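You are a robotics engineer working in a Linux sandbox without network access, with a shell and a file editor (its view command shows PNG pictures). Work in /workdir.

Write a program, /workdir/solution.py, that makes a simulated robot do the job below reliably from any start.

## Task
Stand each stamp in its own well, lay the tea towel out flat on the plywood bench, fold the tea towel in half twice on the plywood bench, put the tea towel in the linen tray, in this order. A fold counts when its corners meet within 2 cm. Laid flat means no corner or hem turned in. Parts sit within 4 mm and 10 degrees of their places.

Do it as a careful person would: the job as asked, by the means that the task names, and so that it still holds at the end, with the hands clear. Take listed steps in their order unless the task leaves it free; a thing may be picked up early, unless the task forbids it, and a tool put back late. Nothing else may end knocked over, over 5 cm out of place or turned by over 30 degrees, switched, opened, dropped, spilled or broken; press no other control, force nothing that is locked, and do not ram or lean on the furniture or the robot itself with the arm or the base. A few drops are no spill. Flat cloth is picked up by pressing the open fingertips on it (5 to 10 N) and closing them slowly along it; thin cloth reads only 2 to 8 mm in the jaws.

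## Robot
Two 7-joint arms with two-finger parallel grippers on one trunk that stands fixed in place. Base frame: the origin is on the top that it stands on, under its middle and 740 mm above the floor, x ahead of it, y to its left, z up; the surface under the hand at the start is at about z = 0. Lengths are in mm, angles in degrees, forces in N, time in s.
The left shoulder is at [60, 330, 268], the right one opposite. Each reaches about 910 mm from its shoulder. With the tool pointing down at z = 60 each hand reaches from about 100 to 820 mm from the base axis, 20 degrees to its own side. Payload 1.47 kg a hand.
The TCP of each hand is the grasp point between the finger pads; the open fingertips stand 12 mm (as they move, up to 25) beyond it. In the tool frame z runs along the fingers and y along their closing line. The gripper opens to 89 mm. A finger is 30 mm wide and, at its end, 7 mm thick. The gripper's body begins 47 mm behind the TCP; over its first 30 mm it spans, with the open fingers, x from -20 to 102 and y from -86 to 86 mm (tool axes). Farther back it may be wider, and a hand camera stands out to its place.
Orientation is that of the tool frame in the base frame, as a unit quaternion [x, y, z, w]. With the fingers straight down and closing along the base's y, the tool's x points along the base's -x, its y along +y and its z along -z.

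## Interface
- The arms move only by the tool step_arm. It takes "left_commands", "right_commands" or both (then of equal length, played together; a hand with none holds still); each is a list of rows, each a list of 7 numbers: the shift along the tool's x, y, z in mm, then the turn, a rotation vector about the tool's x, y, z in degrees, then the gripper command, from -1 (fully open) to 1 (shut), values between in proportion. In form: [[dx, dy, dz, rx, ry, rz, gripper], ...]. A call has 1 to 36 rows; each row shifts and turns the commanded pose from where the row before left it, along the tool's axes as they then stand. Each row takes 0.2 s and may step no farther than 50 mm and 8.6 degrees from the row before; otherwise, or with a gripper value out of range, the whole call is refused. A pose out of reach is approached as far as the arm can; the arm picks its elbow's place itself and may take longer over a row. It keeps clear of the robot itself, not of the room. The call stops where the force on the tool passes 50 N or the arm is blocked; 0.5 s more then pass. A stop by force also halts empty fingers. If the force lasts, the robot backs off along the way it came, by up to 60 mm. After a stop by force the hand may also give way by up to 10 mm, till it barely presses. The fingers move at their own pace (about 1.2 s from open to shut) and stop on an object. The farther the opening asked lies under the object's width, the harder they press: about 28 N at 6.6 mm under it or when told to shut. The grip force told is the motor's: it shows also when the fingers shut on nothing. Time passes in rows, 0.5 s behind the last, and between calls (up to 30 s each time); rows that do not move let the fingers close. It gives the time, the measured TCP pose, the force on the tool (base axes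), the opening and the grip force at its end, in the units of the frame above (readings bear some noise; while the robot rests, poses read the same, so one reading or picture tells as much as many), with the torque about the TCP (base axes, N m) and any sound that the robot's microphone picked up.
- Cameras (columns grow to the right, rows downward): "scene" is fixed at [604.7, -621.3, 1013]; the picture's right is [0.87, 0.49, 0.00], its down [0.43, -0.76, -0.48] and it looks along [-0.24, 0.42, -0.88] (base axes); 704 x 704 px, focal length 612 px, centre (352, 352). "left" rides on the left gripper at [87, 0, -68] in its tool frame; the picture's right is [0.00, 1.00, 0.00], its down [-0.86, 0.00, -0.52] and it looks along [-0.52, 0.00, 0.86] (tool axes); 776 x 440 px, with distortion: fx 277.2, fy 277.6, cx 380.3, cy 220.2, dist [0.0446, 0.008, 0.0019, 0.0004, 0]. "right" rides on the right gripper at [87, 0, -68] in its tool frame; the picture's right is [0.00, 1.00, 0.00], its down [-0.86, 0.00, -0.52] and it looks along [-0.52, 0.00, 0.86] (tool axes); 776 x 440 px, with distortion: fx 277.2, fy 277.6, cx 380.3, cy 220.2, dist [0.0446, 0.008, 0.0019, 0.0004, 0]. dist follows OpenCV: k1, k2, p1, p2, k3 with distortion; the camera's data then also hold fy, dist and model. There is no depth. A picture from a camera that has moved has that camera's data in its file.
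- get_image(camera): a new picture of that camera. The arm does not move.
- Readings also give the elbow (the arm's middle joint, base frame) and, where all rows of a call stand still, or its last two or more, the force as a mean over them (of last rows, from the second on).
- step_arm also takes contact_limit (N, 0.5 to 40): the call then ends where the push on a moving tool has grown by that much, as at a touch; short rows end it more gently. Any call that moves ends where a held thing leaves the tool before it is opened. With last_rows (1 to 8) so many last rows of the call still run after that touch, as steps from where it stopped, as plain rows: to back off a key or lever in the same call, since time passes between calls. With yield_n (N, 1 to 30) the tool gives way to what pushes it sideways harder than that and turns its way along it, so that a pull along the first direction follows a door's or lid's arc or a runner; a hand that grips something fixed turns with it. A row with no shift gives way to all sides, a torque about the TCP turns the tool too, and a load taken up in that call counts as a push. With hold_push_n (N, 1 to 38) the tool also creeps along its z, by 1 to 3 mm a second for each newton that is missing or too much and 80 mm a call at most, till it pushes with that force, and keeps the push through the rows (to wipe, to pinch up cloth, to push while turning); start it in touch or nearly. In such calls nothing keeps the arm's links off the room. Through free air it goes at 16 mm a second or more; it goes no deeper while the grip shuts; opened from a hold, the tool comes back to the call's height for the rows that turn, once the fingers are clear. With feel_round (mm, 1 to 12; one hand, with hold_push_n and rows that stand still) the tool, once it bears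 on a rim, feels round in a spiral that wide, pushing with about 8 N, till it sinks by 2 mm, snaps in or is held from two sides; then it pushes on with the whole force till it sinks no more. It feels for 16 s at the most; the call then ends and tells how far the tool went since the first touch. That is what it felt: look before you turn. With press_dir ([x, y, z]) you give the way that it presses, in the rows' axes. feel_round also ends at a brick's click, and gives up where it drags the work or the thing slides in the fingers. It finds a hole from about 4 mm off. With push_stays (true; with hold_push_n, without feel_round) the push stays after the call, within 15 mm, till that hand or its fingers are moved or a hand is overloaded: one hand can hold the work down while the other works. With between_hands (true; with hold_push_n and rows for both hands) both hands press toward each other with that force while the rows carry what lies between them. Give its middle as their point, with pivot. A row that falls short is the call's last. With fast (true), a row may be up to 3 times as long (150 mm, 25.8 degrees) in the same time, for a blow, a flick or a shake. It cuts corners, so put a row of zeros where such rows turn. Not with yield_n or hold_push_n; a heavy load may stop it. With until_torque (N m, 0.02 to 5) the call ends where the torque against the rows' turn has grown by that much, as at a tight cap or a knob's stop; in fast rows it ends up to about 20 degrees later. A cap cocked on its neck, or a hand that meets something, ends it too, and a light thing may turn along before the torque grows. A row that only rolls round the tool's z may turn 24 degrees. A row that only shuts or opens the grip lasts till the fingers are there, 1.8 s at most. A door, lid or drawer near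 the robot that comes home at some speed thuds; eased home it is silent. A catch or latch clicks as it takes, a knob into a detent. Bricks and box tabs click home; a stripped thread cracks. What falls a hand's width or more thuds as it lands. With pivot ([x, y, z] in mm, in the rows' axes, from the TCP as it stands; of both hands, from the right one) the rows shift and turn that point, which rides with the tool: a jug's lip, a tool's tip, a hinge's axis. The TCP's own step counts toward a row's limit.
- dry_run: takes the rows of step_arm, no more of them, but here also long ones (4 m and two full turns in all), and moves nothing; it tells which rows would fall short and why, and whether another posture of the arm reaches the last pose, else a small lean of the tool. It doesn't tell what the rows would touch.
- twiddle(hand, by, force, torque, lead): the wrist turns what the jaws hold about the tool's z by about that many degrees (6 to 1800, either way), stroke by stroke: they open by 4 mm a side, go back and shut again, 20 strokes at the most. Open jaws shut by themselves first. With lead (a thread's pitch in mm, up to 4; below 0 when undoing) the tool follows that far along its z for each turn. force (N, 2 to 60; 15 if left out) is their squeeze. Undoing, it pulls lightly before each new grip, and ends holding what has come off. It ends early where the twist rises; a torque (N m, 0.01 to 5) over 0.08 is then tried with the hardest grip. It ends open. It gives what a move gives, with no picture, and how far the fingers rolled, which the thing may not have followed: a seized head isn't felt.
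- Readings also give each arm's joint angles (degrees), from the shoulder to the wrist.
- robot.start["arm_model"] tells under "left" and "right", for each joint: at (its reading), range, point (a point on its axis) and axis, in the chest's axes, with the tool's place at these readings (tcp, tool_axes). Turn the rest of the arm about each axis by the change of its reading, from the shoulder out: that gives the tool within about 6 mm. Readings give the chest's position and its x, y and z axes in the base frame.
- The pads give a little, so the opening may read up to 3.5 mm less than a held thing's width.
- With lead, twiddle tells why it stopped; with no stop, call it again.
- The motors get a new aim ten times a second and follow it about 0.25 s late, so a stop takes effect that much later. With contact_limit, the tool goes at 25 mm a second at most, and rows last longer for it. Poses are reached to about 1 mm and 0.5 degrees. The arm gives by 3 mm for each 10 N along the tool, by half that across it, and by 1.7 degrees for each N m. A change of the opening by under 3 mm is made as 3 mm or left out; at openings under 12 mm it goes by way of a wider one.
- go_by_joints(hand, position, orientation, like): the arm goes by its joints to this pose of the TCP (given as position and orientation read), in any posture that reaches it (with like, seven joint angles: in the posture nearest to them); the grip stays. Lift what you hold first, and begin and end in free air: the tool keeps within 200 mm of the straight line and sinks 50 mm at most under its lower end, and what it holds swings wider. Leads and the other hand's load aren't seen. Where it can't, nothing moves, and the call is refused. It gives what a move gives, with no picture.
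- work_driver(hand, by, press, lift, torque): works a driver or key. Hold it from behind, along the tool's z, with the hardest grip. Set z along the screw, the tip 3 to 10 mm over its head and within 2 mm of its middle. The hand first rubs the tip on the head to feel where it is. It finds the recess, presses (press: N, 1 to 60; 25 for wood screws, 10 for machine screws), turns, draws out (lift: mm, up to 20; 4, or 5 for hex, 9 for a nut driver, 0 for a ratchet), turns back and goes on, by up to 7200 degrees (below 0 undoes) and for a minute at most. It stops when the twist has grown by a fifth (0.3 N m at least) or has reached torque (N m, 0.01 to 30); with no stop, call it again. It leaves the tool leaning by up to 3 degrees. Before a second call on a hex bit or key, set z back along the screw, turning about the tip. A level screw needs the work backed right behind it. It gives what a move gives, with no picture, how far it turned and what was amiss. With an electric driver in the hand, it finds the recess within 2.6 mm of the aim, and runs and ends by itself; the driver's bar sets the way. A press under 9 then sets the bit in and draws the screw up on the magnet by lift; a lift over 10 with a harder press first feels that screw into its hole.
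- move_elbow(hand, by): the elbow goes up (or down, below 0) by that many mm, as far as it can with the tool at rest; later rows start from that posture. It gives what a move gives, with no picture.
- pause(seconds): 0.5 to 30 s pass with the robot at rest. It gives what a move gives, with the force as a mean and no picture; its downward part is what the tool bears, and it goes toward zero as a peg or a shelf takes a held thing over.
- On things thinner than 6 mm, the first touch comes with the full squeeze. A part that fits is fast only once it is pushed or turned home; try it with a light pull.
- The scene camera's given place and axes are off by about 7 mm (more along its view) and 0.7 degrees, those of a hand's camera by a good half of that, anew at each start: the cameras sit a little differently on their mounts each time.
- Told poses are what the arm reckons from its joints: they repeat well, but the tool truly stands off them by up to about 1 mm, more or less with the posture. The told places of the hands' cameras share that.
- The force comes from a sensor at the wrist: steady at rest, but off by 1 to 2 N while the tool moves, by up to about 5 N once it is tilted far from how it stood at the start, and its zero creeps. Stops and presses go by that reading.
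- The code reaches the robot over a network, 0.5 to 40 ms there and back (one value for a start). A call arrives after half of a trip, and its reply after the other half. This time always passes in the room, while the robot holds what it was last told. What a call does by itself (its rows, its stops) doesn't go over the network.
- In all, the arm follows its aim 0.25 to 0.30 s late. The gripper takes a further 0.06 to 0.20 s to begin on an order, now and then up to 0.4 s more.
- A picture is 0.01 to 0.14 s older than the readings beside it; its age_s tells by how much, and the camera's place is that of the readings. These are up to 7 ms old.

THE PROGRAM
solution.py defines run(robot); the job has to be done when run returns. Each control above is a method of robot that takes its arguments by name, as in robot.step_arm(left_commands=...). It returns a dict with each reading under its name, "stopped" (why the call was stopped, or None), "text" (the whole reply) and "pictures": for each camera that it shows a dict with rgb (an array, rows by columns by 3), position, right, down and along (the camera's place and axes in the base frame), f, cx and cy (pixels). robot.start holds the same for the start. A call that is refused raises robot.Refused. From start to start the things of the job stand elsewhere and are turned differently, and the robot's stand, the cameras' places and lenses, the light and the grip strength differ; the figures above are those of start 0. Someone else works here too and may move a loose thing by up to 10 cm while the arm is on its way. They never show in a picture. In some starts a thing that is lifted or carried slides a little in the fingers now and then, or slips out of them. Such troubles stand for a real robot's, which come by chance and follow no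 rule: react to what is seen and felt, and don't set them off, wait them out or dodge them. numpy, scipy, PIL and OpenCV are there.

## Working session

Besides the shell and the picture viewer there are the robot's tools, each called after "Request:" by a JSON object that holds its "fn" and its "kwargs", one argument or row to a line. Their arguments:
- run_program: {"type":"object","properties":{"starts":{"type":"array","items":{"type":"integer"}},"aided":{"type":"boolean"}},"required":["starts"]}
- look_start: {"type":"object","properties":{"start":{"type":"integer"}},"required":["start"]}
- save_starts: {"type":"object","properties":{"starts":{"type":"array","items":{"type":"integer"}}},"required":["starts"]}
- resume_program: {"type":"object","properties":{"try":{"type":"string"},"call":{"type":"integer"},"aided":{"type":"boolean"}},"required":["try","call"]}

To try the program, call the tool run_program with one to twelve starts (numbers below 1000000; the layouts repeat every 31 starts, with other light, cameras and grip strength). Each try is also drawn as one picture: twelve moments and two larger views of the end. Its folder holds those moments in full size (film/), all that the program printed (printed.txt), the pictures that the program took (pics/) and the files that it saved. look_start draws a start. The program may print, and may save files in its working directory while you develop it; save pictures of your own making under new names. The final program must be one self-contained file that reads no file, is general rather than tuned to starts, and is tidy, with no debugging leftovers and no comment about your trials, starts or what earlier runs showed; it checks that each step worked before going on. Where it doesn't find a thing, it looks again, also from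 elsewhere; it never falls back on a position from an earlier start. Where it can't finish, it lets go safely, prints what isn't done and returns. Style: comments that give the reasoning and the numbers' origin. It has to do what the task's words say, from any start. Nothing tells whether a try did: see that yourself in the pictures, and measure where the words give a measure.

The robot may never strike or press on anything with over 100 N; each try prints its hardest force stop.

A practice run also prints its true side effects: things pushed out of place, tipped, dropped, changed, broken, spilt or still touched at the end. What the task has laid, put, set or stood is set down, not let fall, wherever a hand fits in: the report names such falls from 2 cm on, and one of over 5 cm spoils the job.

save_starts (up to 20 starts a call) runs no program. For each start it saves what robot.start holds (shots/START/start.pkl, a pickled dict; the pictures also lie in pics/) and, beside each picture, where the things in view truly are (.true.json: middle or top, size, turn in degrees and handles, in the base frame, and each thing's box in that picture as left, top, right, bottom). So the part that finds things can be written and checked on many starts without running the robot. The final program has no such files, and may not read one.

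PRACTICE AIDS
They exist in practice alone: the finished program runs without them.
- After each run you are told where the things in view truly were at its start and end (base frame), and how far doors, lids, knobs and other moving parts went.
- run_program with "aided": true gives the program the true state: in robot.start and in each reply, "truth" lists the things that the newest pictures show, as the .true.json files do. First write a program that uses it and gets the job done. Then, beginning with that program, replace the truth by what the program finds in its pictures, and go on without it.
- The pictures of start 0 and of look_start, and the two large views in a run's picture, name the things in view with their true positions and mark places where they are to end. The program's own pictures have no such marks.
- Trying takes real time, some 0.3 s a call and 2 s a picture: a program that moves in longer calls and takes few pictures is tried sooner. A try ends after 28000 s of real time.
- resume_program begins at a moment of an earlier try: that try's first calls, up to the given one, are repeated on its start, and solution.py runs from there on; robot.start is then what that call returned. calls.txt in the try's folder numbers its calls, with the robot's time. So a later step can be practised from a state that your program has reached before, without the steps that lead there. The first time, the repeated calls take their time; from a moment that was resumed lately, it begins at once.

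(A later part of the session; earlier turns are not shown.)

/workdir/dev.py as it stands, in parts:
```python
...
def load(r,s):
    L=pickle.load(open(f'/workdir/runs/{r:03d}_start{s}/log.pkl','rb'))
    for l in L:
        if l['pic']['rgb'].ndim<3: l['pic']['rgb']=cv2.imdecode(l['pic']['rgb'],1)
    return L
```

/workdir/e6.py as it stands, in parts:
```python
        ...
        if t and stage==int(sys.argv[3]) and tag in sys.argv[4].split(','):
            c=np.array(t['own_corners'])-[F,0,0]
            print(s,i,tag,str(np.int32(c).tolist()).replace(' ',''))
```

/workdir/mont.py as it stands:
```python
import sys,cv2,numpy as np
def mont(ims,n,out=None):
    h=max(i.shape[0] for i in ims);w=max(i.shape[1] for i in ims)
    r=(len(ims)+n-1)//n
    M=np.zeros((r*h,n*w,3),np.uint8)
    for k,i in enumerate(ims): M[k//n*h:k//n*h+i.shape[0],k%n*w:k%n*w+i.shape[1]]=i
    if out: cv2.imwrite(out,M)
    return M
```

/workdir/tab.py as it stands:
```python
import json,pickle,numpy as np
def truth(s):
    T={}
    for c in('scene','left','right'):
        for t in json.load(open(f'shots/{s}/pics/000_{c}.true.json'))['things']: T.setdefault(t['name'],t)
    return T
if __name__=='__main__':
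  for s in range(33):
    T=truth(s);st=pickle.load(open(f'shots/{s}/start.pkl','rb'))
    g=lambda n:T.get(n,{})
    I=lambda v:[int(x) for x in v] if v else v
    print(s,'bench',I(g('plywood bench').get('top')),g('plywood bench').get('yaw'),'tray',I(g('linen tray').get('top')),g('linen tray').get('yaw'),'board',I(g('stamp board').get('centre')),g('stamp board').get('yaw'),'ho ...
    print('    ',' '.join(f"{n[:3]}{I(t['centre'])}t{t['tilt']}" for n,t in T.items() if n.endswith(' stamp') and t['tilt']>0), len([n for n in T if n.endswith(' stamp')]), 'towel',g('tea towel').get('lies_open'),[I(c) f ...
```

```bash
cd /workdir; ls -la --time-style=full-iso runs/032* runs/033* | head -40
```

```text
runs/032_start0:
total 2624
drwxr-xr-x   4 agent agent    4096 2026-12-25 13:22:35.724250016 +0000 .
drwxr-xr-x 204 agent agent    4096 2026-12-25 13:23:17.188250016 +0000 ..
-rw-r--r--   1 agent agent     239 1970-01-01 00:00:00.000000000 +0000 calls.txt
drwxr-xr-x   2 agent agent    4096 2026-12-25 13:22:35.708250016 +0000 film
-rw-r--r--   1 agent agent  936684 1970-01-01 00:00:00.000000000 +0000 film.png
-rw-r--r--   1 agent agent 1587606 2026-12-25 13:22:26.297235352 +0000 log.pkl
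-rw-r--r--   1 agent agent    1369 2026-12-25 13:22:26.298790552 +0000 notes.txt
drwxr-xr-x   2 agent agent    4096 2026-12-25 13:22:21.880704642 +0000 pics
-rw-r--r--   1 agent agent       8 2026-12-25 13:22:26.288250016 +0000 printed.txt
-rw-r--r--   1 agent agent  128560 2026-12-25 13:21:50.592109769 +0000 solution.py

runs/033_start1:
total 2060
drwxr-xr-x   4 agent agent    4096 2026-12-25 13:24:11.976250016 +0000 .
drwxr-xr-x 204 agent agent    4096 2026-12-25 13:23:17.188250016 +0000 ..
-rw-r--r--   1 agent agent     261 1970-01-01 00:00:00.000000000 +0000 calls.txt
drwxr-xr-x   2 agent agent    4096 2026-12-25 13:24:11.956250016 +0000 film
-rw-r--r--   1 agent agent  932450 1970-01-01 00:00:00.000000000 +0000 film.png
-rw-r--r--   1 agent agent 1012508 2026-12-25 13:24:01.258050201 +0000 log.pkl
-rw-r--r--   1 agent agent    1577 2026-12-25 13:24:01.259085592 +0000 notes.txt
drwxr-xr-x   2 agent agent    4096 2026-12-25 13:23:56.083887322 +0000 pics
-rw-r--r--   1 agent agent       8 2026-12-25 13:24:01.249815889 +0000 printed.txt
-rw-r--r--   1 agent agent  128560 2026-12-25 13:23:17.196989337 +0000 solution.py
```

```bash
cd /workdir; for s in 6 12 18 3 7 10 22 27 4 8 11 29; do echo "== $s"; grep -E "EXP (out|jaws|F1|F2|T |lay|apex|hang|slant)|TROUBLE" runs/031_start$s/notes.txt | awk '/EXP slant/{p=1} p' | head -24 | cut -c5-120; done
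```

```text
== 6
slant 24.1 true 28.9 [439,416,306,303] 707.4
slant 7.2 true 7.0 [435,426,309,304] 735.5
slant 1.3 true -0.1 [430,425,309,301] 762.2
out 19 22 [[-1,-1],[-3,-2]] true [[-2,-4],[3,3]]
jaws l 2.0 [[1,0,-19]]
jaws r 2.0 [[6,1,-17]]
hang slant 6.6
apex 10 [[-24,100],[-26,-209]] true [[-5,1],[-1,3]]
lay 13 over -12 [-18,-5] (5, '[-12,5]') 821.6
F1 left [0,0,4] right [12,1,5]
F1seen [335,218] upper-outline [[-1,1],[-1,2]] lengths [206,214] [216,220]
out 11 13 [[6,-2],[-4,-1]] true [[-8,-12],[3,193]]
jaws l 2.0 [[18,0,-4],[-25,-31,41]]
jaws r 4.0 []
apex 6 [[-236,-29],[-258,-247]] true [[1,-9],[176,62]]
lay 34 over 2 False (0, 0) 917.4
F2 D [2,2,-3] A [63,-10,7] B [-99,-167,3] MAX 225
BLE 2 the tea towel doesn't lie folded 952.0
BLE 0 the tea towel couldn't be laid flat 1237.2
== 12
slant 17.3 true 18.7 [439,436,308,306] 479.2
slant 4.3 true 4.4 [435,438,311,308] 505.8
out 19 22 [[-3,0],[0,1]] true [[-3,-2],[-2,2]]
jaws l 1.6 [[0,0,-22]]
jaws r 3.5 [[3,1,-22]]
hang slant 13.1
apex 10 [[-8,89],[-24,-220]] true [[-4,-1],[-1,2]]
lay 23 over -2 [-11,8] (5, '[-2,4]') 566.1
F1 left [-3,2,2] right [10,-1,0]
F1seen [327,218] upper-outline [[-1,4],[-4,-1]] lengths [208,215] [218,222]
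out 11 13 [[7,-3],[-4,-4]] true [[-10,-8],[3,200]]
jaws l 10.5 [[-10,-3,-20],[-36,-27,33]]
jaws r 3.5 []
apex 6 [[-252,-47],[-248,-267]] true [[3,-4],[-2,213]]
lay 34 over 2 False (0, 0) 662.7
F2 D [1,4,-2] A [35,-8,5] B [-116,-159,-2] MAX 213
BLE 2 the tea towel doesn't lie folded 692.7
BLE 0 the tea towel couldn't be laid flat 980.1
== 18
slant 22.0 true 24.6 [437,437,307,306] 490.0
slant 4.7 true 3.4 [433,438,311,308] 517.9
out 20 21 [[-3,-1],[-2,-1]] true [[-2,-2],[-2,2]]
jaws l 1.6 [[0,0,-21]]
jaws r 2.1 [[4,-3,-20]]
hang slant 7.1
apex 10 [[-10,109],[-27,-200]] true [[-2,0],[1,1]]
lay 13 over -11 [-18,-4] (5, '[-12,1]') 578.6
F1 left [-1,1,2] right [7,-2,1]
F1seen [334,219] upper-outline [[0,4],[-1,-1]] lengths [212,214] [217,220]
out 11 12 [[2,0],[-3,0]] true [[-7,-12],[-1,198]]
jaws l 0.0 [[-9,-30,28],[-30,-25,42]]
jaws r 4.4 []
BLE 1 the fingers didn't get hold of the tea towel 667.2
F1seen [329,223] upper-outline [[2,-2],[-1,-1]] lengths [224,215] [217,220]
out 11 12 [[1,3],[0,2]] true [[-6,1],[-2,208]]
jaws l 2.8 [[13,1,-23],[-15,0,-3]]
jaws r 4.8 []
apex 6 [[-260,45],[-261,-175]] true [[-1,-7],[1,213]]
lay 34 over 27 [26,28] (2, '[27,25]') 755.1
apex 5 [[-240,42],[-277,-175]] true [[-5,-5],[34,210]]
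lay 9 over 8 [2,15] (3, '[6,25]') 763.0
apex 6 [[-219,32],[-291,-175]] true [[-3,-7],[69,200]]
lay 3 over 4 [-4,13] (2, '[4,26]') 770.5
== 3
slant 26.5 true 26.4 [438,428,305,302] 515.7
slant 4.7 true 5.6 [431,425,308,304] 543.7
out 19 21 [[-3,1],[0,4]] true [[-6,-14],[-1,-1]]
jaws l 1.9 [[-7,-1,-6]]
jaws r 1.9 [[4,-2,-25]]
hang slant 24.2
apex 10 [[-21,53],[-26,-257]] true [[-4,-4],[1,2]]
lay 23 over -6 [-13,1] (5, '[-7,6]') 604.9
F1 left [-17,-8,3] right [1,-5,3]
F1seen [330,219] upper-outline [[-4,2],[-13,-10]] lengths [226,206] [216,218]
out 11 13 [[2,0],[-1,0]] true [[-11,1],[-8,220]]
jaws l 2.9 [[0,0,-37],[2,0,-17]]
jaws r 3.2 []
apex 6 [[-270,-62],[-266,-281]] true [[2,-7],[11,196]]
lay 34 over 29 [26,33] (3, '[29,13]') 704.5
apex 5 [[-262,-63],[-273,-282]] true [[0,-6],[23,196]]
lay 7 over 3 [-1,7] (3, '[2,13]') 712.2
F2 D [14,19,-2] A [26,27,6] B [-49,14,5] MAX 76
BLE 2 the tea towel doesn't lie folded 767.6
BLE 0 the fingers didn't get hold of the tea towel 916.7
BLE 0 the tea towel couldn't be laid flat 1054.9
== 7
slant 21.7 true 20.9 [439,436,309,306] 521.2
slant 4.0 true 3.3 [433,435,312,306] 546.2
out 22 25 [[-2,-1],[-2,-1]] true [[-3,-3],[-2,1]]
jaws l 2.0 [[0,0,-21]]
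jaws r 2.4 [[2,-1,-20]]
hang slant 9.4
apex 10 [[-14,41],[-28,-267]] true [[-3,0],[0,1]]
lay 13 over -11 [-19,-1] (5, '[-11,5]') 607.1
F1 left [-3,5,9] right [16,4,4]
F1seen [337,221] upper-outline [[3,2],[1,2]] lengths [209,215] [218,220]
out 11 13 [[5,0],[-4,-1]] true [[-4,-15],[10,190]]
jaws l 5.9 [[0,-2,-16],[-25,-29,42]]
jaws r 3.3 []
apex 6 [[-242,-89],[-255,-309]] true [[4,-7],[13,208]]
lay 34 over 2 False (0, 0) 708.1
F2 D [-6,3,-8] A [72,-8,-6] B [-111,-176,-7] MAX 248
BLE 2 the tea towel doesn't lie folded 734.1
BLE 0 the fingers didn't get hold of the tea towel 859.3
BLE 0 the fingers didn't get hold of the tea towel 899.0
BLE 0 the fingers didn't get hold of the tea towel 935.2
BLE 0 the tea towel couldn't be laid flat 1013.4
== 10
slant 21.0 true 18.7 [438,438,309,307] 609.1
slant 6.0 true 0.9 [437,433,309,310] 634.0
out 19 22 [[-2,0],[-1,1]] true [[-2,-3],[0,2]]
jaws l 2.0 [[4,1,-16]]
jaws r 2.0 [[4,1,-18]]
hang slant 9.6
apex 10 [[-16,27],[-12,-286]] true [[-2,-1],[-4,3]]
lay 23 over -3 [1,-6] (5, '[-3,-3]') 694.0
F1 left [11,-5,-2] right [-9,-2,1]
F1seen [332,222] upper-outline [[5,-9],[0,1]] lengths [199,204] [220,218]
out 11 14 [[3,-2],[-3,-2]] true [[-6,-11],[0,201]]
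jaws l 0.0 [[-22,-37,29],[-11,-27,40]]
jaws r 3.6 []
BLE 1 the fingers didn't get hold of the tea towel 781.1
F1seen [331,222] upper-outline [[7,-12],[0,0]] lengths [207,207] [220,218]
out 11 15 [[1,2],[2,1]] true [[-6,-1],[-4,208]]
jaws l 2.8 [[-20,-1,-21],[2,0,-3]]
jaws r 3.2 []
apex 6 [[-270,-32],[-272,-249]] true [[2,-12],[-2,194]]
lay 34 over 21 [24,18] (3, '[21,2]') 870.1
apex 6 [[-285,-32],[-264,-248]] true [[4,-12],[-20,193]]
lay 15 over 0 [-5,4] (3, '[0,-3]') 877.5
F2 D [3,-12,0] A [-1,-11,11] B [-11,8,19] MAX 30
F2seen [230,162] [20, 11, 29, 15, 22, 11]
== 22
slant 21.3 true 20.8 [439,441,311,308] 668.5
slant 2.4 true 0.8 [437,434,308,313] 694.0
out 18 20 [[-4,-1],[-3,1]] true [[-1,-3],[-1,-1]]
jaws l 2.0 [[0,0,-18]]
jaws r 2.0 [[1,0,-21]]
hang slant 7.9
apex 10 [[-9,122],[-21,-189]] true [[-1,-4],[-2,-2]]
lay 13 over -13 [-22,-4] (5, '[-13,2]') 755.8
F1 left [-6,5,1] right [7,1,0]
F1seen [328,221] upper-outline [[-2,3],[-2,-8]] lengths [209,210] [217,218]
out 11 12 [[1,-1],[-3,-1]] true [[-7,-13],[0,197]]
jaws l 2.0 [[11,1,-4],[-30,-24,26]]
jaws r 4.8 []
apex 6 [[-270,56],[-270,-162]] true [[2,-3],[-1,209]]
lay 34 over 2 False (0, 0) 850.7
F2 D [-4,6,-1] A [31,-13,0] B [-149,-188,-1] MAX 251
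BLE 2 the tea towel doesn't lie folded 875.7
BLE 0 the tea towel couldn't be laid flat 1152.6
== 27
slant 22.6 true 23.5 [439,437,308,304] 519.3
slant 4.4 true 5.1 [436,435,310,309] 543.9
out 21 22 [[-1,-2],[-3,-2]] true [[0,3],[0,4]]
jaws l 2.0 [[5,1,-25]]
jaws r 2.0 [[3,0,-18]]
hang slant 11.4
apex 10 [[-25,176],[-26,-135]] true [[1,0],[1,4]]
lay 23 over -7 [0,-13] (5, '[-7,0]') 604.0
apex 10 [[-29,176],[-19,-135]] true [[2,0],[1,4]]
lay 28 over -3 [4,-10] (5, '[-4,1]') 612.6
F1 left [8,-1,0] right [-7,-1,1]
F1seen [329,220] upper-outline [[0,-6],[0,1]] lengths [214,221] [218,218]
out 11 12 [[0,2],[-1,1]] true [[-2,3],[-3,216]]
jaws l 2.8 [[6,0,-28],[9,1,-23]]
jaws r 2.8 []
apex 6 [[-276,126],[-289,-91]] true [[1,1],[12,209]]
lay 34 over 32 [29,35] (3, '[33,-10]') 711.5
apex 4 [[-285,128],[-283,-91]] true [[1,0],[0,210]]
lay 4 over 10 [13,8] (2, '[10,-9]') 719.1
apex 6 [[-291,127],[-272,-90]] true [[1,1],[-17,209]]
lay -4 over -6 [-3,-8] (2, '[-6,-9]') 726.6
apex 6 [[-298,127],[-262,-88]] true [[1,0],[-33,207]]
lay 4 over 3 [5,1] (2, '[3,-10]') 734.0
F2 D [-2,-8,-1] A [1,-8,8] B [-4,-1,20] MAX 22
== 4
slant 26.5 true 14.9 [438,437,309,304] 799.6
slant 4.4 true -2.6 [435,431,310,306] 824.0
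out 17 21 [[0,-2],[-4,0]] true [[-3,-3],[1,4]]
jaws l 2.0 [[2,2,-21]]
jaws r 2.0 [[0,0,-20]]
hang slant 4.0
apex 10 [[-18,84],[-14,-230]] true [[-1,1],[-3,4]]
lay 13 over -6 [3,-14] (5, '[-6,6]') 883.2
apex 10 [[-21,85],[-8,-230]] true [[-1,-1],[-4,4]]
lay 7 over -8 [-2,-15] (5, '[-9,5]') 893.0
F1 left [8,-6,10] right [-6,-3,1]
F1seen [332,219] upper-outline [[1,-5],[0,1]] lengths [198,212] [219,217]
out 11 15 [[1,-3],[-5,-3]] true [[-4,-16],[3,199]]
jaws l 0.0 [[-28,-30,28],[-15,-23,39]]
jaws r 4.0 []
BLE 1 the fingers didn't get hold of the tea towel 980.1
F1seen [330,221] upper-outline [[4,-9],[1,1]] lengths [209,208] [219,217]
out 10 13 [[0,1],[0,2]] true [[-6,-5],[-4,203]]
jaws l 3.6 [[-19,0,-21],[-8,0,-7]]
jaws r 2.6 []
apex 6 [[-273,18],[-269,-198]] true [[4,-11],[-6,196]]
lay 34 over 24 [17,30] (3, '[24,-8]') 1071.6
apex 6 [[-288,18],[-261,-197]] true [[6,-11],[-28,194]]
lay 12 over 11 [6,17] (3, '[12,-9]') 1079.2
== 8
== 11
slant 23.7 true 23.1 [437,435,306,301] 550.4
slant 1.6 true 2.5 [433,434,309,306] 576.6
out 18 22 [[-3,0],[-1,1]] true [[0,-2],[-1,1]]
jaws l 1.9 [[2,0,-21]]
jaws r 1.9 [[3,-3,-23]]
hang slant 8.1
apex 10 [[-22,98],[-22,-210]] true [[1,-1],[1,1]]
lay 13 over -1 [-10,9] (5, '[-2,-1]') 636.4
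apex 10 [[-18,97],[-24,-210]] true [[0,0],[1,1]]
lay 2 over -7 [-14,1] (5, '[-8,-1]') 645.0
F1 left [-4,2,2] right [4,12,25]
F1seen [335,219] upper-outline [[-9,4],[-3,-4]] lengths [205,213] [219,219]
out 10 13 [[10,-6],[-9,-4]] true [[-4,-26],[11,188]]
jaws l 0.0 [[21,2,7],[-22,-23,44]]
jaws r 4.3 []
BLE 1 the fingers didn't get hold of the tea towel 729.9
F1seen [334,224] upper-outline [[8,0],[0,-2]] lengths [228,212] [219,219]
out 11 13 [[-1,3],[1,4]] true [[9,5],[7,211]]
jaws l 3.1 [[6,2,-25],[-4,2,-9]]
jaws r 9.6 []
apex 6 [[-262,10],[-260,-209]] true [[3,-6],[1,208]]
lay 34 over 2 False (0, 0) 819.1
F2 D [-2,4,-1] A [13,19,10] B [6,-1,18] MAX 25
F2seen [232,168] [20, 4, 25, 22, 23, 20]
== 29
```

```bash
cd /workdir; for d in runs/029_start*; do echo "== $d"; grep -E "EXP (out|jaws|F1|F2|T |lay|apex)|TROUBLE" $d/notes.txt | awk '/EXP F1 /{p=1} p' | head -22 | cut -c5-130; done; grep -n "^X = \|^VAR\|^SECOND_FOLD\|^OVERHANG\|^BITE" runs/029_start*/solution.py | head -5 | cut -c1-900
```

```text
== runs/029_start0
F1 left [3,-3,2] right [28,11,19]
F1seen [330,232] upper-outline [[29,14],[-6,-1]] lengths [211,214] [221,220]
out 11 13 [[4,-3],[0,-3]] true [[22,-12],[30,172]]
jaws l 2.9 [[-23,-13,5],[-20,-41,51]]
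jaws r 0.0 []
BLE 1 the fingers didn't get hold of the tea towel
F1seen [333,231] upper-outline [[-2,1],[-4,-1]] lengths [229,217] [221,220]
out 10 13 [[2,1],[0,1]] true [[-7,8],[1,191]]
jaws l 2.0 [[14,0,-18],[-17,-19,52]]
jaws r 3.6 []
apex 6 [[-254,-20],[-263,-238]] true [[3,-3],[196,51]] side 9
lay [15,15] 1 side 9 over False (0, 0) low 2 [[17,-1],[-20,4]]
apex 6 [[-233,-24],[-280,-238]] true [[2,-4],[187,20]] side 9
lay [15,15] 0 side 9 over False (0, 0) low 2 [[26,-9],[-19,7]]
apex 6 [[-202,-39],[-299,-235]] true [[1,-4],[197,-30]] side 9
lay [5,5] 0 side 9 over False (0, 0) low 2 [[29,-22],[-13,5]]
apex 6 [[-174,-66],[-314,-234]] true [[0,-3],[140,165]] side 9
lay [11,19] 0 side 9 over False (0, 0) low 2 [[13,-17],[-10,4]]
F2 D [2,-1,-1] A [54,-2,-1] B [-96,-179,23] MAX 233
BLE 2 the tea towel doesn't lie folded
BLE 0 the tea towel couldn't be laid flat
BLE 0 the tea towel couldn't be laid flat
== runs/029_start1
F1 left [4,-5,0] right [-16,-4,1]
F1seen [327,218] upper-outline [[4,-13],[2,20]] lengths [208,229] [219,221]
out 8 12 [[-2,1],[0,1]] true [[2,3],[0,210]]
jaws l 2.6 [[3,0,-25],[9,1,-17]]
jaws r 2.6 []
apex 6 [[-273,84],[-291,-133]] true [[2,-2],[16,202]] side 6
lay [15,15] 1 side 6 over [-1,-14] (3, '[-8,-16]') low 1 False
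apex 6 [[-286,85],[-276,-134]] true [[2,-2],[-11,203]] side 6
lay [15,15] 0 side 6 over [-11,-10] (3, '[-11,-14]') low 1 False
apex 6 [[-297,84],[-263,-133]] true [[2,-2],[-31,200]] side 6
lay [5,5] 0 side 6 over [-17,-21] (3, '[-19,-12]') low 2 [[-8,-1],[12,1]]
apex 6 [[-306,82],[-250,-130]] true [[2,-2],[-51,196]] side 6
lay [13,17] 0 side 6 over [-8,-13] (3, '[-11,-10]') low 1 False
apex 6 [[-314,79],[-239,-126]] true [[2,-2],[-69,189]] side 6
lay [24,32] 0.5 side 6 over [7,-1] (2, '[4,-11]') low 0 False
apex 5 [[-323,76],[-224,-121]] true [[2,-2],[-92,181]] side 6
lay [19,30] 0.5 side 6 over [2,-2] (2, '[1,-8]') low 0 False
F2 D [0,-24,-1] A [3,-17,3] B [-1,-9,5] MAX 23
F2seen [221,169] [24, 10, 17, 16, 10, 8]
out 3 4 [[-1,2],[0,1]] true [[-2,3],[-11,149]]
jaws l 3.6 [[7,1,-32],[-15,-10,-25],[2,3,-29],[-11,2,-35]]
jaws r 6.3 []
== runs/029_start12
F1 left [-14,2,2] right [23,4,4]
F1seen [335,226] upper-outline [[1,0],[-9,-8]] lengths [229,208] [219,219]
out 11 14 [[2,0],[0,0]] true [[-4,11],[0,203]]
jaws l 1.9 [[5,1,-35],[-15,-31,23]]
jaws r 3.2 []
apex 6 [[-259,-50],[-274,-268]] true [[0,-1],[10,205]] side -1
lay [14,14] 0.5 side -1 over False (1, '[2,37]') low 2 [[-5,3],[-2,3]]
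F2 D [-3,10,-2] A [11,15,1] B [-180,-162,-2] MAX 261
BLE 2 the tea towel doesn't lie folded
BLE 0 stopped in row 3 (right hand): the held thing left the tool; the commanded pose is now the measured one
BLE 0 the fingers didn't get hold of the tea towel
BLE 0 the fingers didn't get hold of the tea towel
BLE 0 the tea towel wasn't found
BLE 0 the tea towel wasn't found
== runs/029_start2
F1 left [21,-1,0] right [-7,3,1]
F1seen [331,223] upper-outline [[-1,-6],[0,3]] lengths [212,228] [217,220]
out 11 13 [[0,1],[0,0]] true [[-1,-1],[-5,213]]
jaws l 2.7 [[4,1,-27],[2,3,-23]]
jaws r 2.3 []
apex 6 [[-269,24],[-289,-195]] true [[-2,6],[13,201]] side 5
lay [14,14] 0.5 side 5 over [-31,-27] (3, '[-29,-7]') low 3 [[-12,0],[18,-5]]
apex 6 [[-279,24],[-278,-196]] true [[-2,6],[-6,201]] side 5
lay [40,40] 0.5 side 5 over [4,-4] (3, '[0,-8]') low 1 False
F2 D [0,-25,0] A [-8,-15,3] B [-8,-10,3] MAX 25
F2seen [222,160] [25, 5, 16, 18, 13, 13]
out 4 4 [[4,-4],[-2,-7]] true [[-5,8],[-7,151]]
jaws l 4.6 [[10,3,-38],[-17,-3,-38],[8,5,-23],[-4,4,-31]]
jaws r 12.5 []
T D [-17,-3,1] A [-12,-9,3] B [-4,-19,3] MAX 20
== runs/029_start20
F1 left [13,2,4] right [-24,5,0]
F1seen [331,217] upper-outline [[1,-9],[4,14]] lengths [211,232] [221,222]
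out 12 13 [[-2,2],[1,1]] true [[1,-1],[-7,205]]
jaws l 2.4 [[4,1,-23],[4,3,-16]]
jaws r 3.6 []
apex 6 [[-276,-13],[-289,-231]] true [[0,-4],[15,200]] side 5
lay [14,14] 0.5 side 5 over [-24,-26] (3, '[-25,-12]') low 2 [[28,1],[14,3]]
apex 6 [[-288,-14],[-275,-232]] true [[0,-4],[-10,200]] side 5
lay [40,40] 0.5 side 5 over [4,0] (3, '[2,-11]') low 2 [[2,1],[-14,1]]
F2 D [-3,-21,-3] A [-1,-17,4] B [0,-7,4] MAX 21
F2seen [221,171] [21, 10, 18, 15, 8, 9]
out 4 4 [[2,0],[0,-1]] true [[-1,-3],[1,156]]
jaws l 12.5 [[-18,-2,-27],[-15,-25,-11],[7,7,-27],[-3,8,-31]]
jaws r 12.0 []
T D [-35,-113,-12] A [4,-12,15] B [21,-19,4] MAX 118
== runs/029_start27
F1 left [21,-7,5] right [-16,0,9]
F1seen [332,229] upper-outline [[4,-10],[-4,1]] lengths [211,233] [219,221]
out 12 13 [[-1,-1],[-1,1]] true [[2,5],[0,208]]
jaws l 2.8 [[6,-1,-29],[6,0,-18]]
jaws r 2.8 []
apex 6 [[-268,48],[-290,-171]] true [[3,13],[16,204]] side 7
lay [15,15] 1 side 7 over [-16,-36] (3, '[-25,-7]') low 2 [[27,-12],[23,-9]]
apex 6 [[-277,49],[-280,-171]] true [[3,14],[-2,204]] side 7
lay [15,15] 0 side 7 over [-28,-27] (3, '[-28,-2]') low 2 [[34,-9],[18,-4]]
apex 6 [[-281,48],[-273,-171]] true [[3,15],[-11,204]] side 7
lay [5,5] 0 side 7 over [-38,-32] (3, '[-35,-2]') low 3 [[-1,3],[-1,5]]
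apex 6 [[-284,48],[-267,-171]] true [[3,14],[-19,203]] side 7
lay [12,18] 0 side 7 over [-25,-30] (3, '[-27,-1]') low 2 [[38,-6],[17,-4]]
apex 6 [[-288,48],[-262,-171]] true [[2,14],[-27,203]] side 7
lay [40,40] 0.5 side 7 over [3,-2] (3, '[1,-3]') low 2 [[11,-8],[-9,-6]]
F2 D [6,-32,0] A [5,-23,3] B [0,-13,3] MAX 32
F2seen [226,162] [31, 11, 23, 19, 13, 8]
out 3 3 [[-2,3],[0,3]] true [[-1,1],[-3,143]]
jaws l 4.0 [[11,-3,-24],[-14,-22,-24],[5,-1,-17],[-8,-3,-30]]
jaws r 10.0 []
T D [-25,-66,0] A [-20,4,4] B [-8,-16,2] MAX 70
== runs/029_start3
F1 left [-3,-6,3] right [21,0,4]
F1seen [332,227] upper-outline [[0,1],[-1,-4]] lengths [231,214] [219,221]
out 11 13 [[1,0],[0,1]] true [[-3,9],[-2,201]]
jaws l 2.9 [[-11,0,-21],[-7,-25,17]]
jaws r 3.5 []
apex 6 [[-258,-86],[-281,-305]] true [[-2,-4],[27,212]] side 2
lay [14,14] 0.5 side 2 over False (0, 0) low 3 [[10,1],[-12,7]]
F2 D [5,3,-2] A [12,12,3] B [-161,-177,-2] MAX 256
BLE 2 the tea towel doesn't lie folded
BLE 0 the tea towel couldn't be laid flat
BLE 0 the tea towel couldn't be laid flat
BLE 0 the fingers didn't get hold of the tea towel
BLE 0 the fingers didn't get hold of the tea towel
BLE 0 the fingers didn't get hold of the tea towel
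BLE 0 the fingers didn't get hold of the tea towel
BLE 0 the fingers didn't get hold of the tea towel
== runs/029_start7
F1 left [-13,2,11] right [21,5,0]
F1seen [335,225] upper-outline [[-2,5],[-10,-8]] lengths [234,209] [219,221]
out 10 13 [[-1,1],[-1,0]] true [[-1,8],[2,205]]
jaws l 2.9 [[0,0,-43],[-5,1,11]]
jaws r 2.9 []
apex 6 [[-264,-92],[-259,-313]] true [[4,-4],[-4,206]] side -7
lay [14,14] 0.5 side -7 over [-15,-10] (3, '[-12,20]') low 3 [[20,10],[-4,5]]
apex 6 [[-264,-92],[-260,-312]] true [[3,-4],[-3,205]] side -7
lay [30,28] 0.5 side -7 over [-1,7] (3, '[3,19]') low 1 False
apex 6 [[-263,-92],[-261,-312]] true [[4,-4],[-1,204]] side -7
lay [29,23] 0.5 side -7 over [-6,6] (3, '[0,18]') low 2 [[10,7],[-7,7]]
apex 6 [[-263,-92],[-261,-312]] true [[4,-4],[0,204]] side -7
lay [32,20] 0.5 side -7 over [-4,5] (3, '[2,16]') low 2 [[7,8],[-5,7]]
F2 D [-4,11,-3] A [-1,23,-1] B [-12,-19,12] MAX 45
F2seen [225,160] [45, 12, 23, 34, 12, 24]
out 4 4 [[1,3],[3,2]] true [[16,-3],[2,144]]
jaws l 3.3 [[19,-9,23],[2,3,-13],[-19,-63,23],[-4,0,-6]]
jaws r 3.3 []
T D [-91,-124,-9] A [30,-23,-6] B [7,-3,11] MAX 157
runs/029_start0/solution.py:33:X = dict(over=372, lead=(12, 14), tests=((), ()), late=0.5, tol=5, skew=0.5)  #DBG
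runs/029_start0/solution.py:1865:OVERHANG = {1: 31.0, 2: 33.0, 4: 38.0}  # by layers: with several, the shortest has to reach the jaws too
runs/029_start0/solution.py:1866:BITE = {1: 20.0, 2: 24.0, 4: 28.0}
runs/029_start0/solution.py:1870:SECOND_FOLD = [(145, 55, 90), (110, 52, 100), (58, 47, 112), (24, 45, 148), (18, 45, 155)]
runs/029_start0/solution.py:2277:VAR={0:dict(tests=(((15,0,1),(15,0,0),(5,0,0),(15,.4,0)),((15,0,1),(15,0,0),(5,0,0),(15,.4,0)))),1:dict(tests=(((15,0,1),(15,0,0),(5,0,0),(15,.4,0)),((15,0,1),(15,0,0),(5,0,0),(15,.4,0)))),9:dict(tests=(((15,0,1),(15,0,0),(5,0,0),(15,.4,0)),((15,0,1),(15,0,0),(5,0,0),(15,.4,0)))),27:dict(tests=(((15,0,1),(15,0,0),(5,0,0),(15,.4,0)),((15,0,1),(15,0,0),(5,0,0),(15,.4,0)))),2:{},3:{},6:{},7:{},12:{},18:{},20:{},25:{}}
```

```bash
cd /workdir; cat dev.py | head -40; cat > e7.py <<'E'
from dev import *
r=int(sys.argv[1])
for s in map(int,sys.argv[2].split(',')):
    L=load(r,s); out=[]
    for i,l in enumerate(L):
        if l.get('tag')=='out': out.append((i,int(l['now']['time']),round(l['motion'][1],1)))
    print(s,out)
E
python3 e7.py 31 6,12,18,3,7,10,22,27,4,11; cat > e8.py <<'E'
from dev import *
# run 28: F2 decomposition
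for s in (0,1,5,30,31,32,18,22,26,36,49,57):
    L=load(28,s); tags=[(i,l.get('tag')) for i,l in enumerate(L)]
    k=[i for i,t in tags if t=='F2'][0]
    ap=[i for i,t in tags[:k] if t=='apex'][-1]; la=[i for i,t in tags[:k] if t=='laid'][-1]
    g=lambda i:np.array(L[i]['truth']['tea towel']['own_corners'])
    a,b,c=g(ap),g(la),g(k); low=np.argsort(a[:,2])[:2]; hi=np.argsort(a[:,2])[2:]
    I=lambda a:str(np.int32(np.round(a)).tolist()).replace(' ','')
    print(s,'slide',I((b-a)[low].mean(0)[:2]),'laid held-lying',I(b[hi].mean(0)-b[low].mean(0)),'rel: low',I((c-b)[low].mean(0)),'hi',I((c-b)[hi]),'final',I(c[hi].mean(0)-c[low].mean(0)))
E
python3 e8.py
```

```text
import glob,pickle,time,json,os,sys
from mont import mont
for _f in sorted(glob.glob('/workdir/src/[0-8]*.py')): exec(compile(open(_f).read(),_f,'exec'),globals())
np.set_printoptions(precision=2,suppress=True,linewidth=200)
from tab import truth
S8=[2,3,4,6,8,9,18,20,25,28]
def log(s,r=8): return pickle.load(open(f'/workdir/runs/{r:03d}_start{s}/log.pkl','rb'))

def load(r,s):
    L=pickle.load(open(f'/workdir/runs/{r:03d}_start{s}/log.pkl','rb'))
    for l in L:
        if l['pic']['rgb'].ndim<3: l['pic']['rgb']=cv2.imdecode(l['pic']['rgb'],1)
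    return L
6 [(50, 477, np.float64(2.4)), (60, 623, np.float64(-2.0)), (72, 782, np.float64(2.8)), (83, 893, np.float64(13.2))]
12 [(44, 398, np.float64(1.2)), (54, 527, np.float64(0.8)), (65, 639, np.float64(15.8))]
18 [(48, 407, np.float64(1.6)), (58, 540, np.float64(1.4)), (69, 654, np.float64(12.2)), (76, 732, np.float64(4.2)), (94, 891, np.float64(-8.8))]
3 [(48, 431, np.float64(0.2)), (58, 564, np.float64(1.5)), (69, 681, np.float64(12.7))]
7 [(51, 441, np.float64(0.1)), (61, 567, np.float64(-1.3)), (72, 683, np.float64(12.6))]
10 [(52, 424, np.float64(-2.9)), (60, 525, np.float64(0.3)), (70, 655, np.float64(-0.7)), (81, 769, np.float64(10.0)), (88, 847, np.float64(-3.2)), (121, 1061, np.float64(-12.5))]
22 [(59, 484, np.float64(-0.9)), (67, 589, np.float64(0.8)), (77, 715, np.float64(-0.8)), (88, 827, np.float64(8.2))]
27 [(48, 439, np.float64(-0.2)), (58, 565, np.float64(-2.0)), (72, 688, np.float64(-0.8))]
4 [(71, 720, np.float64(3.2)), (81, 845, np.float64(0.6)), (94, 967, np.float64(11.4)), (101, 1048, np.float64(-4.0)), (119, 1202, np.float64(-4.3))]
11 [(53, 467, np.float64(4.1)), (63, 597, np.float64(1.5)), (76, 717, np.float64(14.9)), (83, 795, np.float64(-0.7)), (94, 903, np.float64(5.4))]
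0 slide [0,2] laid held-lying [0,-10,26] rel: low [0,-1,0] hi [[-13,-2,-22],[-9,0,-17]] final [-12,-10,7]
1 slide [-4,2] laid held-lying [2,-8,30] rel: low [0,0,2] hi [[1,9,-21],[-8,7,-21]] final [-2,0,8]
5 slide [-16,0] laid held-lying [16,-4,24] rel: low [0,0,-2] hi [[-1,4,-16],[-10,8,-32]] final [10,2,2]
30 slide [-6,1] laid held-lying [11,-6,36] rel: low [0,-2,0] hi [[-12,-2,-29],[-16,-4,-27]] final [-4,-7,8]
31 slide [4,1] laid held-lying [-6,-8,33] rel: low [0,0,-1] hi [[-11,1,-27],[-19,-2,-35]] final [-21,-8,3]
32 slide [-7,0] laid held-lying [8,-3,36] rel: low [0,0,0] hi [[-4,9,-28],[-13,10,-40]] final [0,6,2]
18 slide [-3,-3] laid held-lying [1,6,31] rel: low [0,-1,0] hi [[-11,-8,-28],[-4,-9,-24]] final [-7,-2,5]
22 slide [1,0] laid held-lying [6,0,28] rel: low [1,0,0] hi [[-9,-1,-20],[-21,-7,-20]] final [-10,-3,8]
26 slide [-12,2] laid held-lying [12,2,31] rel: low [0,0,0] hi [[-8,-11,-22],[-5,-10,-36]] final [4,-8,2]
36 slide [-4,0] laid held-lying [6,6,36] rel: low [0,0,0] hi [[-10,-3,-15],[-2,-3,-14]] final [0,3,22]
49 slide [0,-1] laid held-lying [-2,8,36] rel: low [0,0,0] hi [[0,-14,-27],[-12,-14,-38]] final [-8,-6,3]
57 slide [2,-1] laid held-lying [-4,8,34] rel: low [0,0,0] hi [[-11,-11,-35],[-5,-11,-32]] final [-12,-3,1]
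```

```bash
cd /workdir; f(){ awk '/def lay_over/,/def fold_once/' $1; awk '/def fold_again/,/into the tray/' $1; awk '/^class Pattern/,/^class Sighting/' $1;  awk '/^def overshoot/,/^class Pattern/' $1; }; f runs/029_start0/solution.py > /tmp/a; f runs/031_start6/solution.py > /tmp/b; diff /tmp/a /tmp/b | cut -c1-220; grep "^VAR" runs/031_start6/solution.py; grep -n "^SECOND_FOLD\|^X = " runs/031_start6/solution.py; cat k5.py
```

```text
1c1
<     def lay_over(self, guess, lying, held, side, stations, layers):
---
>     def lay_over(self, guess, lying, held, stations, layers):
3,4c3
<         its two corners and the marks next to it; `guess` is about where the lying one is. Where the cloth isn't
<         true, the held end stands to the left of the other by `side`, and is eased over on the way.
---
>         its two corners and the marks next to it; `guess` is about where the lying one is.
7c6
<         Where the corners land is settled early, when the fold forms; the hands can't change it at the end.
---
>         Where the corners land is settled early, when the fold forms; the hands can change little at the end.
9,11c8,9
<         span, leads = self.cloth.span(), np.full(2, X["lead"][layers - 1] * 1.0)
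<         tests = list(X["tests"][layers - 1])  #DBG
<         for again in range(len(tests) + 3, -1, -1):
---
>         span, (lead, aim, follow, last) = self.cloth.span(), X["F%d" % layers]
>         for again in (3, 2, 1, 0):
19,28c17,19
<             note("EXP apex", fit.count, I(corners - [self.front, 0]), "true", I(near_true(self, corners, 1) - corners), "side", round(side))  #DBG
<             late = X["late"]
<             if tests: c, g, late = tests.pop(0); leads = c - g * side * np.array([1, -1])  #DBG
< 
<             def station(short, aside, z, *angles):
<                 return (ends - np.outer(short, onward) + aside * across, z, *angles)
< 
<             top = station(stations[0][0] + 28 - leads, side * late, *stations[0])
<             self.cloth.carry([top, station(stations[1][0] - leads, side * late * 0.6, *stations[1]),
<                               station(stations[2][0] - leads, 0, *stations[2])], 14.0)
---
>             note("EXP apex", fit.count, I(corners - [self.front, 0]), "true", I(near_true(self, corners, 1) - corners))  #DBG
>             way = [(ends - onward * (z - lead + more), z, *angles) for (z, *angles), more in zip(stations, (28, 0, 0))]
>             self.cloth.carry(way, 14.0)
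31,36c22,25
<             over = overshoot(sheet_through(held[0], corners, 1), held, shapes, onward)
<             f2 = Fit(guess, lying[1][np.linalg.norm(lying[1][:, :2] - lying[0].mean(0), axis=1) < 999], shapes)  #DBG
<             say("EXP lay", I(leads), late, "side", round(side), "over", over is not None and I(over), overshoot.more, "low", f2.count, f2.count > 1 and I(f2.points(lying[0]) - corners))  #DBG
<             if over is None:
<                 over = np.zeros(2)
<             if not tests and (np.abs(over).max() < X["tol"] or not again):
---
>             own, places = pairs_of(sheet_through(held[0], corners, 1), held[1], shapes, 40)
>             over = np.mean((places - sheet_through(held[0], corners, 1).point(own)) @ onward) if len(own) > 1 else aim
>             o2 = overshoot(sheet_through(held[0], corners, 1), held, shapes, onward); say("EXP lay", round(lead), "over", round(over), o2 is not None and I(o2), overshoot.more, self.arms.now["time"])  #DBG
>             if abs(over - aim) < 5 or not again:
38,43c27,31
<             self.cloth.carry([station(stations[2][0] - leads, 0, *stations[2]),
<                               station(stations[1][0] - leads, side * late * 0.6, *stations[1]), top], 14.0)
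<             mean = over.mean()
<             leads = np.clip(leads - 1.2 * mean - X["skew"] * (over - mean), -15, 40)
<         # The lifted hem springs on by 10 mm as it lies down.
<         self.cloth.carry([station(np.maximum(z - leads, 10) - over * (z < 50), 0, z, *angles) for z, *angles in stations[2:]], 12.0)
---
>             self.cloth.carry(way[::-1], 14.0)
>             lead = np.clip(lead + aim - over, -10, 55)
>         # The lifted hem springs on as it lies down.
>         self.cloth.carry(way[2:] + [(ends - onward * (max(z - lead, last) - follow * over), z, *angles)
>                                     for z, *angles in stations[3:]], 12.0)
59d46
<         side = (far[1] - near[1]) @ unit(np.subtract(*fit.points(lying)))
68c55
<                       (np.array([pattern.near[1], pattern.sides[1]]), pattern.part((-3, -1), (-1, -1))), side, SECOND_FOLD, 2)
---
>                       (np.array([pattern.near[1], pattern.sides[1]]), pattern.part((-3, -1), (-1, -1))), X.get("second", SECOND_FOLD), 2)
VAR={6:{},12:dict(F1=(23,-2,1,10)),18:dict(second=[(145,55,90),(110,52,100),(58,47,112),(24,45,137),(18,45,142)]),3:dict(F1=(23,-2,1,10),second=[(145,55,90),(110,52,100),(58,47,112),(24,45,137),(18,45,142)]),7:{},10:dict(F1=(23,-2,1,10)),22:{},27:dict(F1=(23,-2,1,10)),4:dict(second=[(145,55,90),(110,52,100),(58,47,112),(24,45,137),(18,45,142)]),8:dict(F1=(23,-2,1,10),second=[(145,55,90),(110,52,100),(58,47,112),(24,45,137),(18,45,142)]),11:{},29:dict(F1=(23,-2,1,10))}
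34:X = dict(over=372, F1=(13, -12, 0, 6), F2=(34, 2, 1, 10), until=1300)  #DBG
1892:SECOND_FOLD = [(145, 55, 90), (110, 52, 100), (58, 47, 112), (26, 45, 126), (20, 45, 130)]
from dev import *
ims=[]
for a in sys.argv[1:]:
    r,s,tag,k,cam=a.split(':');L=[l for l in load(int(r),int(s)) if l.get('tag')==tag and l['cam'][0]==cam];l=L[int(k)];im=l['pic']['rgb'][...,::-1]
    if cam=='s':
        t=l['truth'].get('tea towel');v=View(l['pic'],np.zeros(6));p=np.int32(v.project(np.array(t['centre'],float)[None])[0]) if t else [352,352];x,y=np.clip(p[0],170,534),np.clip(p[1],125,579);im=im[y-125:y+125,x-170:x+170]
    else: im=im[:,90:686]
    im=cv2.resize(np.ascontiguousarray(im),(600,443),interpolation=cv2.INTER_CUBIC);cv2.putText(im,a,(3,14),0,.5,(255,0,0));ims.append(im)
mont(ims,3,'v/a.jpg')
```

```bash
cd /workdir; for r in 029 031; do echo == $r; awk '/EXP F1seen/{p=1} p' runs/${r}_start27/notes.txt | grep -E "^     t|TRUTH (apex|check|laid|folded|held)|EXP (lay|apex)" | awk '/TRUTH held/{q=1} q' | head -12 | cut -c1-260; done
```

```text
== 029
  TRUTH held (0.52, 18.0, [[387, 61, 1], [378, 33, 1], [685, 18, 17], [685, 8, 11]])
     t 509.9 #229 l[564.2, 11.0, 158.9, -270.0, 55.1, -0.0] w2.4 F[-0.7, -6.4, -0.6] E[216, 283, 517] r[564.2, -192.7, 158.6, -90.1, 55.0, -0.2] w2.4 F[-3.1, 4.5, -1.1] E[206, -381, 521] 
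  TRUTH apex (0.34, 163.0, [[388, 61, 1], [378, 33, 1], [564, 11, 163], [563, 2, 157]])
EXP apex 6 [[-268,48],[-290,-171]] true [[3,13],[16,204]] side 7
     t 514.0 #231 l[424.1, 33.0, 74.7, -300.7, 42.8, -21.9] w2.8 F[-1.3, -9.1, -0.5] E[164, 285, 543] r[407.8, -164.4, 74.5, -59.3, 42.8, 22.0] w2.4 F[-2.1, 7.4, -0.7] E[139, -337, 555] 
  TRUTH check (0.28, 79.0, [[379, 63, 1], [371, 33, 1], [422, 32, 79], [421, 25, 72]])
EXP lay [15,15] 1 side 7 over [-16,-36] (3, '[-25,-7]') low 2 [[27,-12],[23,-9]]
     t 517.6 #233 l[539.4, 30.6, 158.9, -270.0, 55.0, 0.0] w2.4 F[-1.2, -6.8, -0.7] E[197, 292, 529] r[523.1, -171.4, 158.7, -89.8, 55.0, 0.1] w2.4 F[-2.9, 4.7, -0.8] E[176, -363, 540] 
  TRUTH apex (0.3, 163.0, [[379, 63, 1], [371, 33, 1], [540, 31, 163], [539, 22, 157]])
EXP apex 6 [[-277,49],[-280,-171]] true [[3,14],[-2,204]] side 7
     t 521.1 #235 l[418.1, 37.6, 74.8, -300.8, 42.8, -21.9] w2.8 F[-1.3, -9.5, -0.3] E[159, 289, 545] r[415.8, -160.9, 74.5, -59.3, 42.7, 21.9] w2.4 F[-2.7, 7.8, -0.8] E[144, -339, 553] 
  TRUTH check (0.28, 80.0, [[374, 63, 1], [368, 33, 1], [417, 37, 80], [417, 29, 72]])
== 031
  TRUTH held (0.51, 18.0, [[380, 126, 1], [378, 119, 1], [685, 100, 17], [688, 95, 15]])
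     t 707.2 #363 l[565.6, 93.4, 158.7, -270.1, 55.1, -0.0] w2.4 F[-0.6, -6.1, -0.7] E[213, 324, 522] r[565.7, -106.8, 158.5, -90.1, 55.0, -0.1] w2.8 F[-3.6, 4.2, -1.1] E[213, -351, 521] 
  TRUTH apex (0.33, 166.0, [[379, 127, 1], [377, 118, 1], [566, 92, 166], [565, 88, 162]])
EXP apex 6 [[-276,126],[-289,-91]] true [[1,1],[12,209]]
     t 711.5 #365 l[399.8, 113.6, 74.6, -300.8, 42.7, -21.9] w2.4 F[-1.0, -8.6, -0.3] E[136, 316, 555] r[390.4, -81.2, 74.5, -59.2, 42.7, 22.0] w2.8 F[-2.8, 6.9, -0.9] E[140, -316, 555] 
  TRUTH check (0.23, 82.0, [[370, 128, 1], [370, 119, 1], [397, 111, 82], [396, 109, 78]])
EXP lay 34 over 32 [29,35] (3, '[33,-10]') 711.5
     t 715.1 #367 l[514.8, 108.8, 159.1, -270.1, 55.0, -0.1] w2.4 F[-0.8, -5.2, -0.5] E[173, 327, 543] r[505.0, -90.6, 158.8, -89.9, 55.0, -0.1] w2.8 F[-3.5, 3.4, -1.1] E[170, -336, 543] 
  TRUTH apex (0.25, 167.0, [[370, 128, 1], [371, 119, 1], [516, 108, 167], [515, 104, 163]])
EXP apex 4 [[-285,128],[-283,-91]] true [[1,0],[0,210]]
     t 719.1 #369 l[423.3, 116.5, 74.7, -300.6, 42.8, -21.9] w2.4 F[-0.4, -7.8, -0.3] E[152, 319, 550] r[424.8, -78.7, 74.7, -59.3, 42.7, 21.9] w2.8 F[-3.2, 6.4, -0.6] E[165, -323, 545] 
  TRUTH check (0.25, 82.0, [[368, 128, 1], [368, 119, 1], [421, 115, 82], [420, 112, 78]])
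```

```bash
cd /workdir; python3 k5.py 29:27:check:-5:l 29:27:check:-1:l 29:27:laid:1:s 31:27:check:-4:l 31:27:check:-1:l 31:27:laid:1:s
```

```text
(no output)
```

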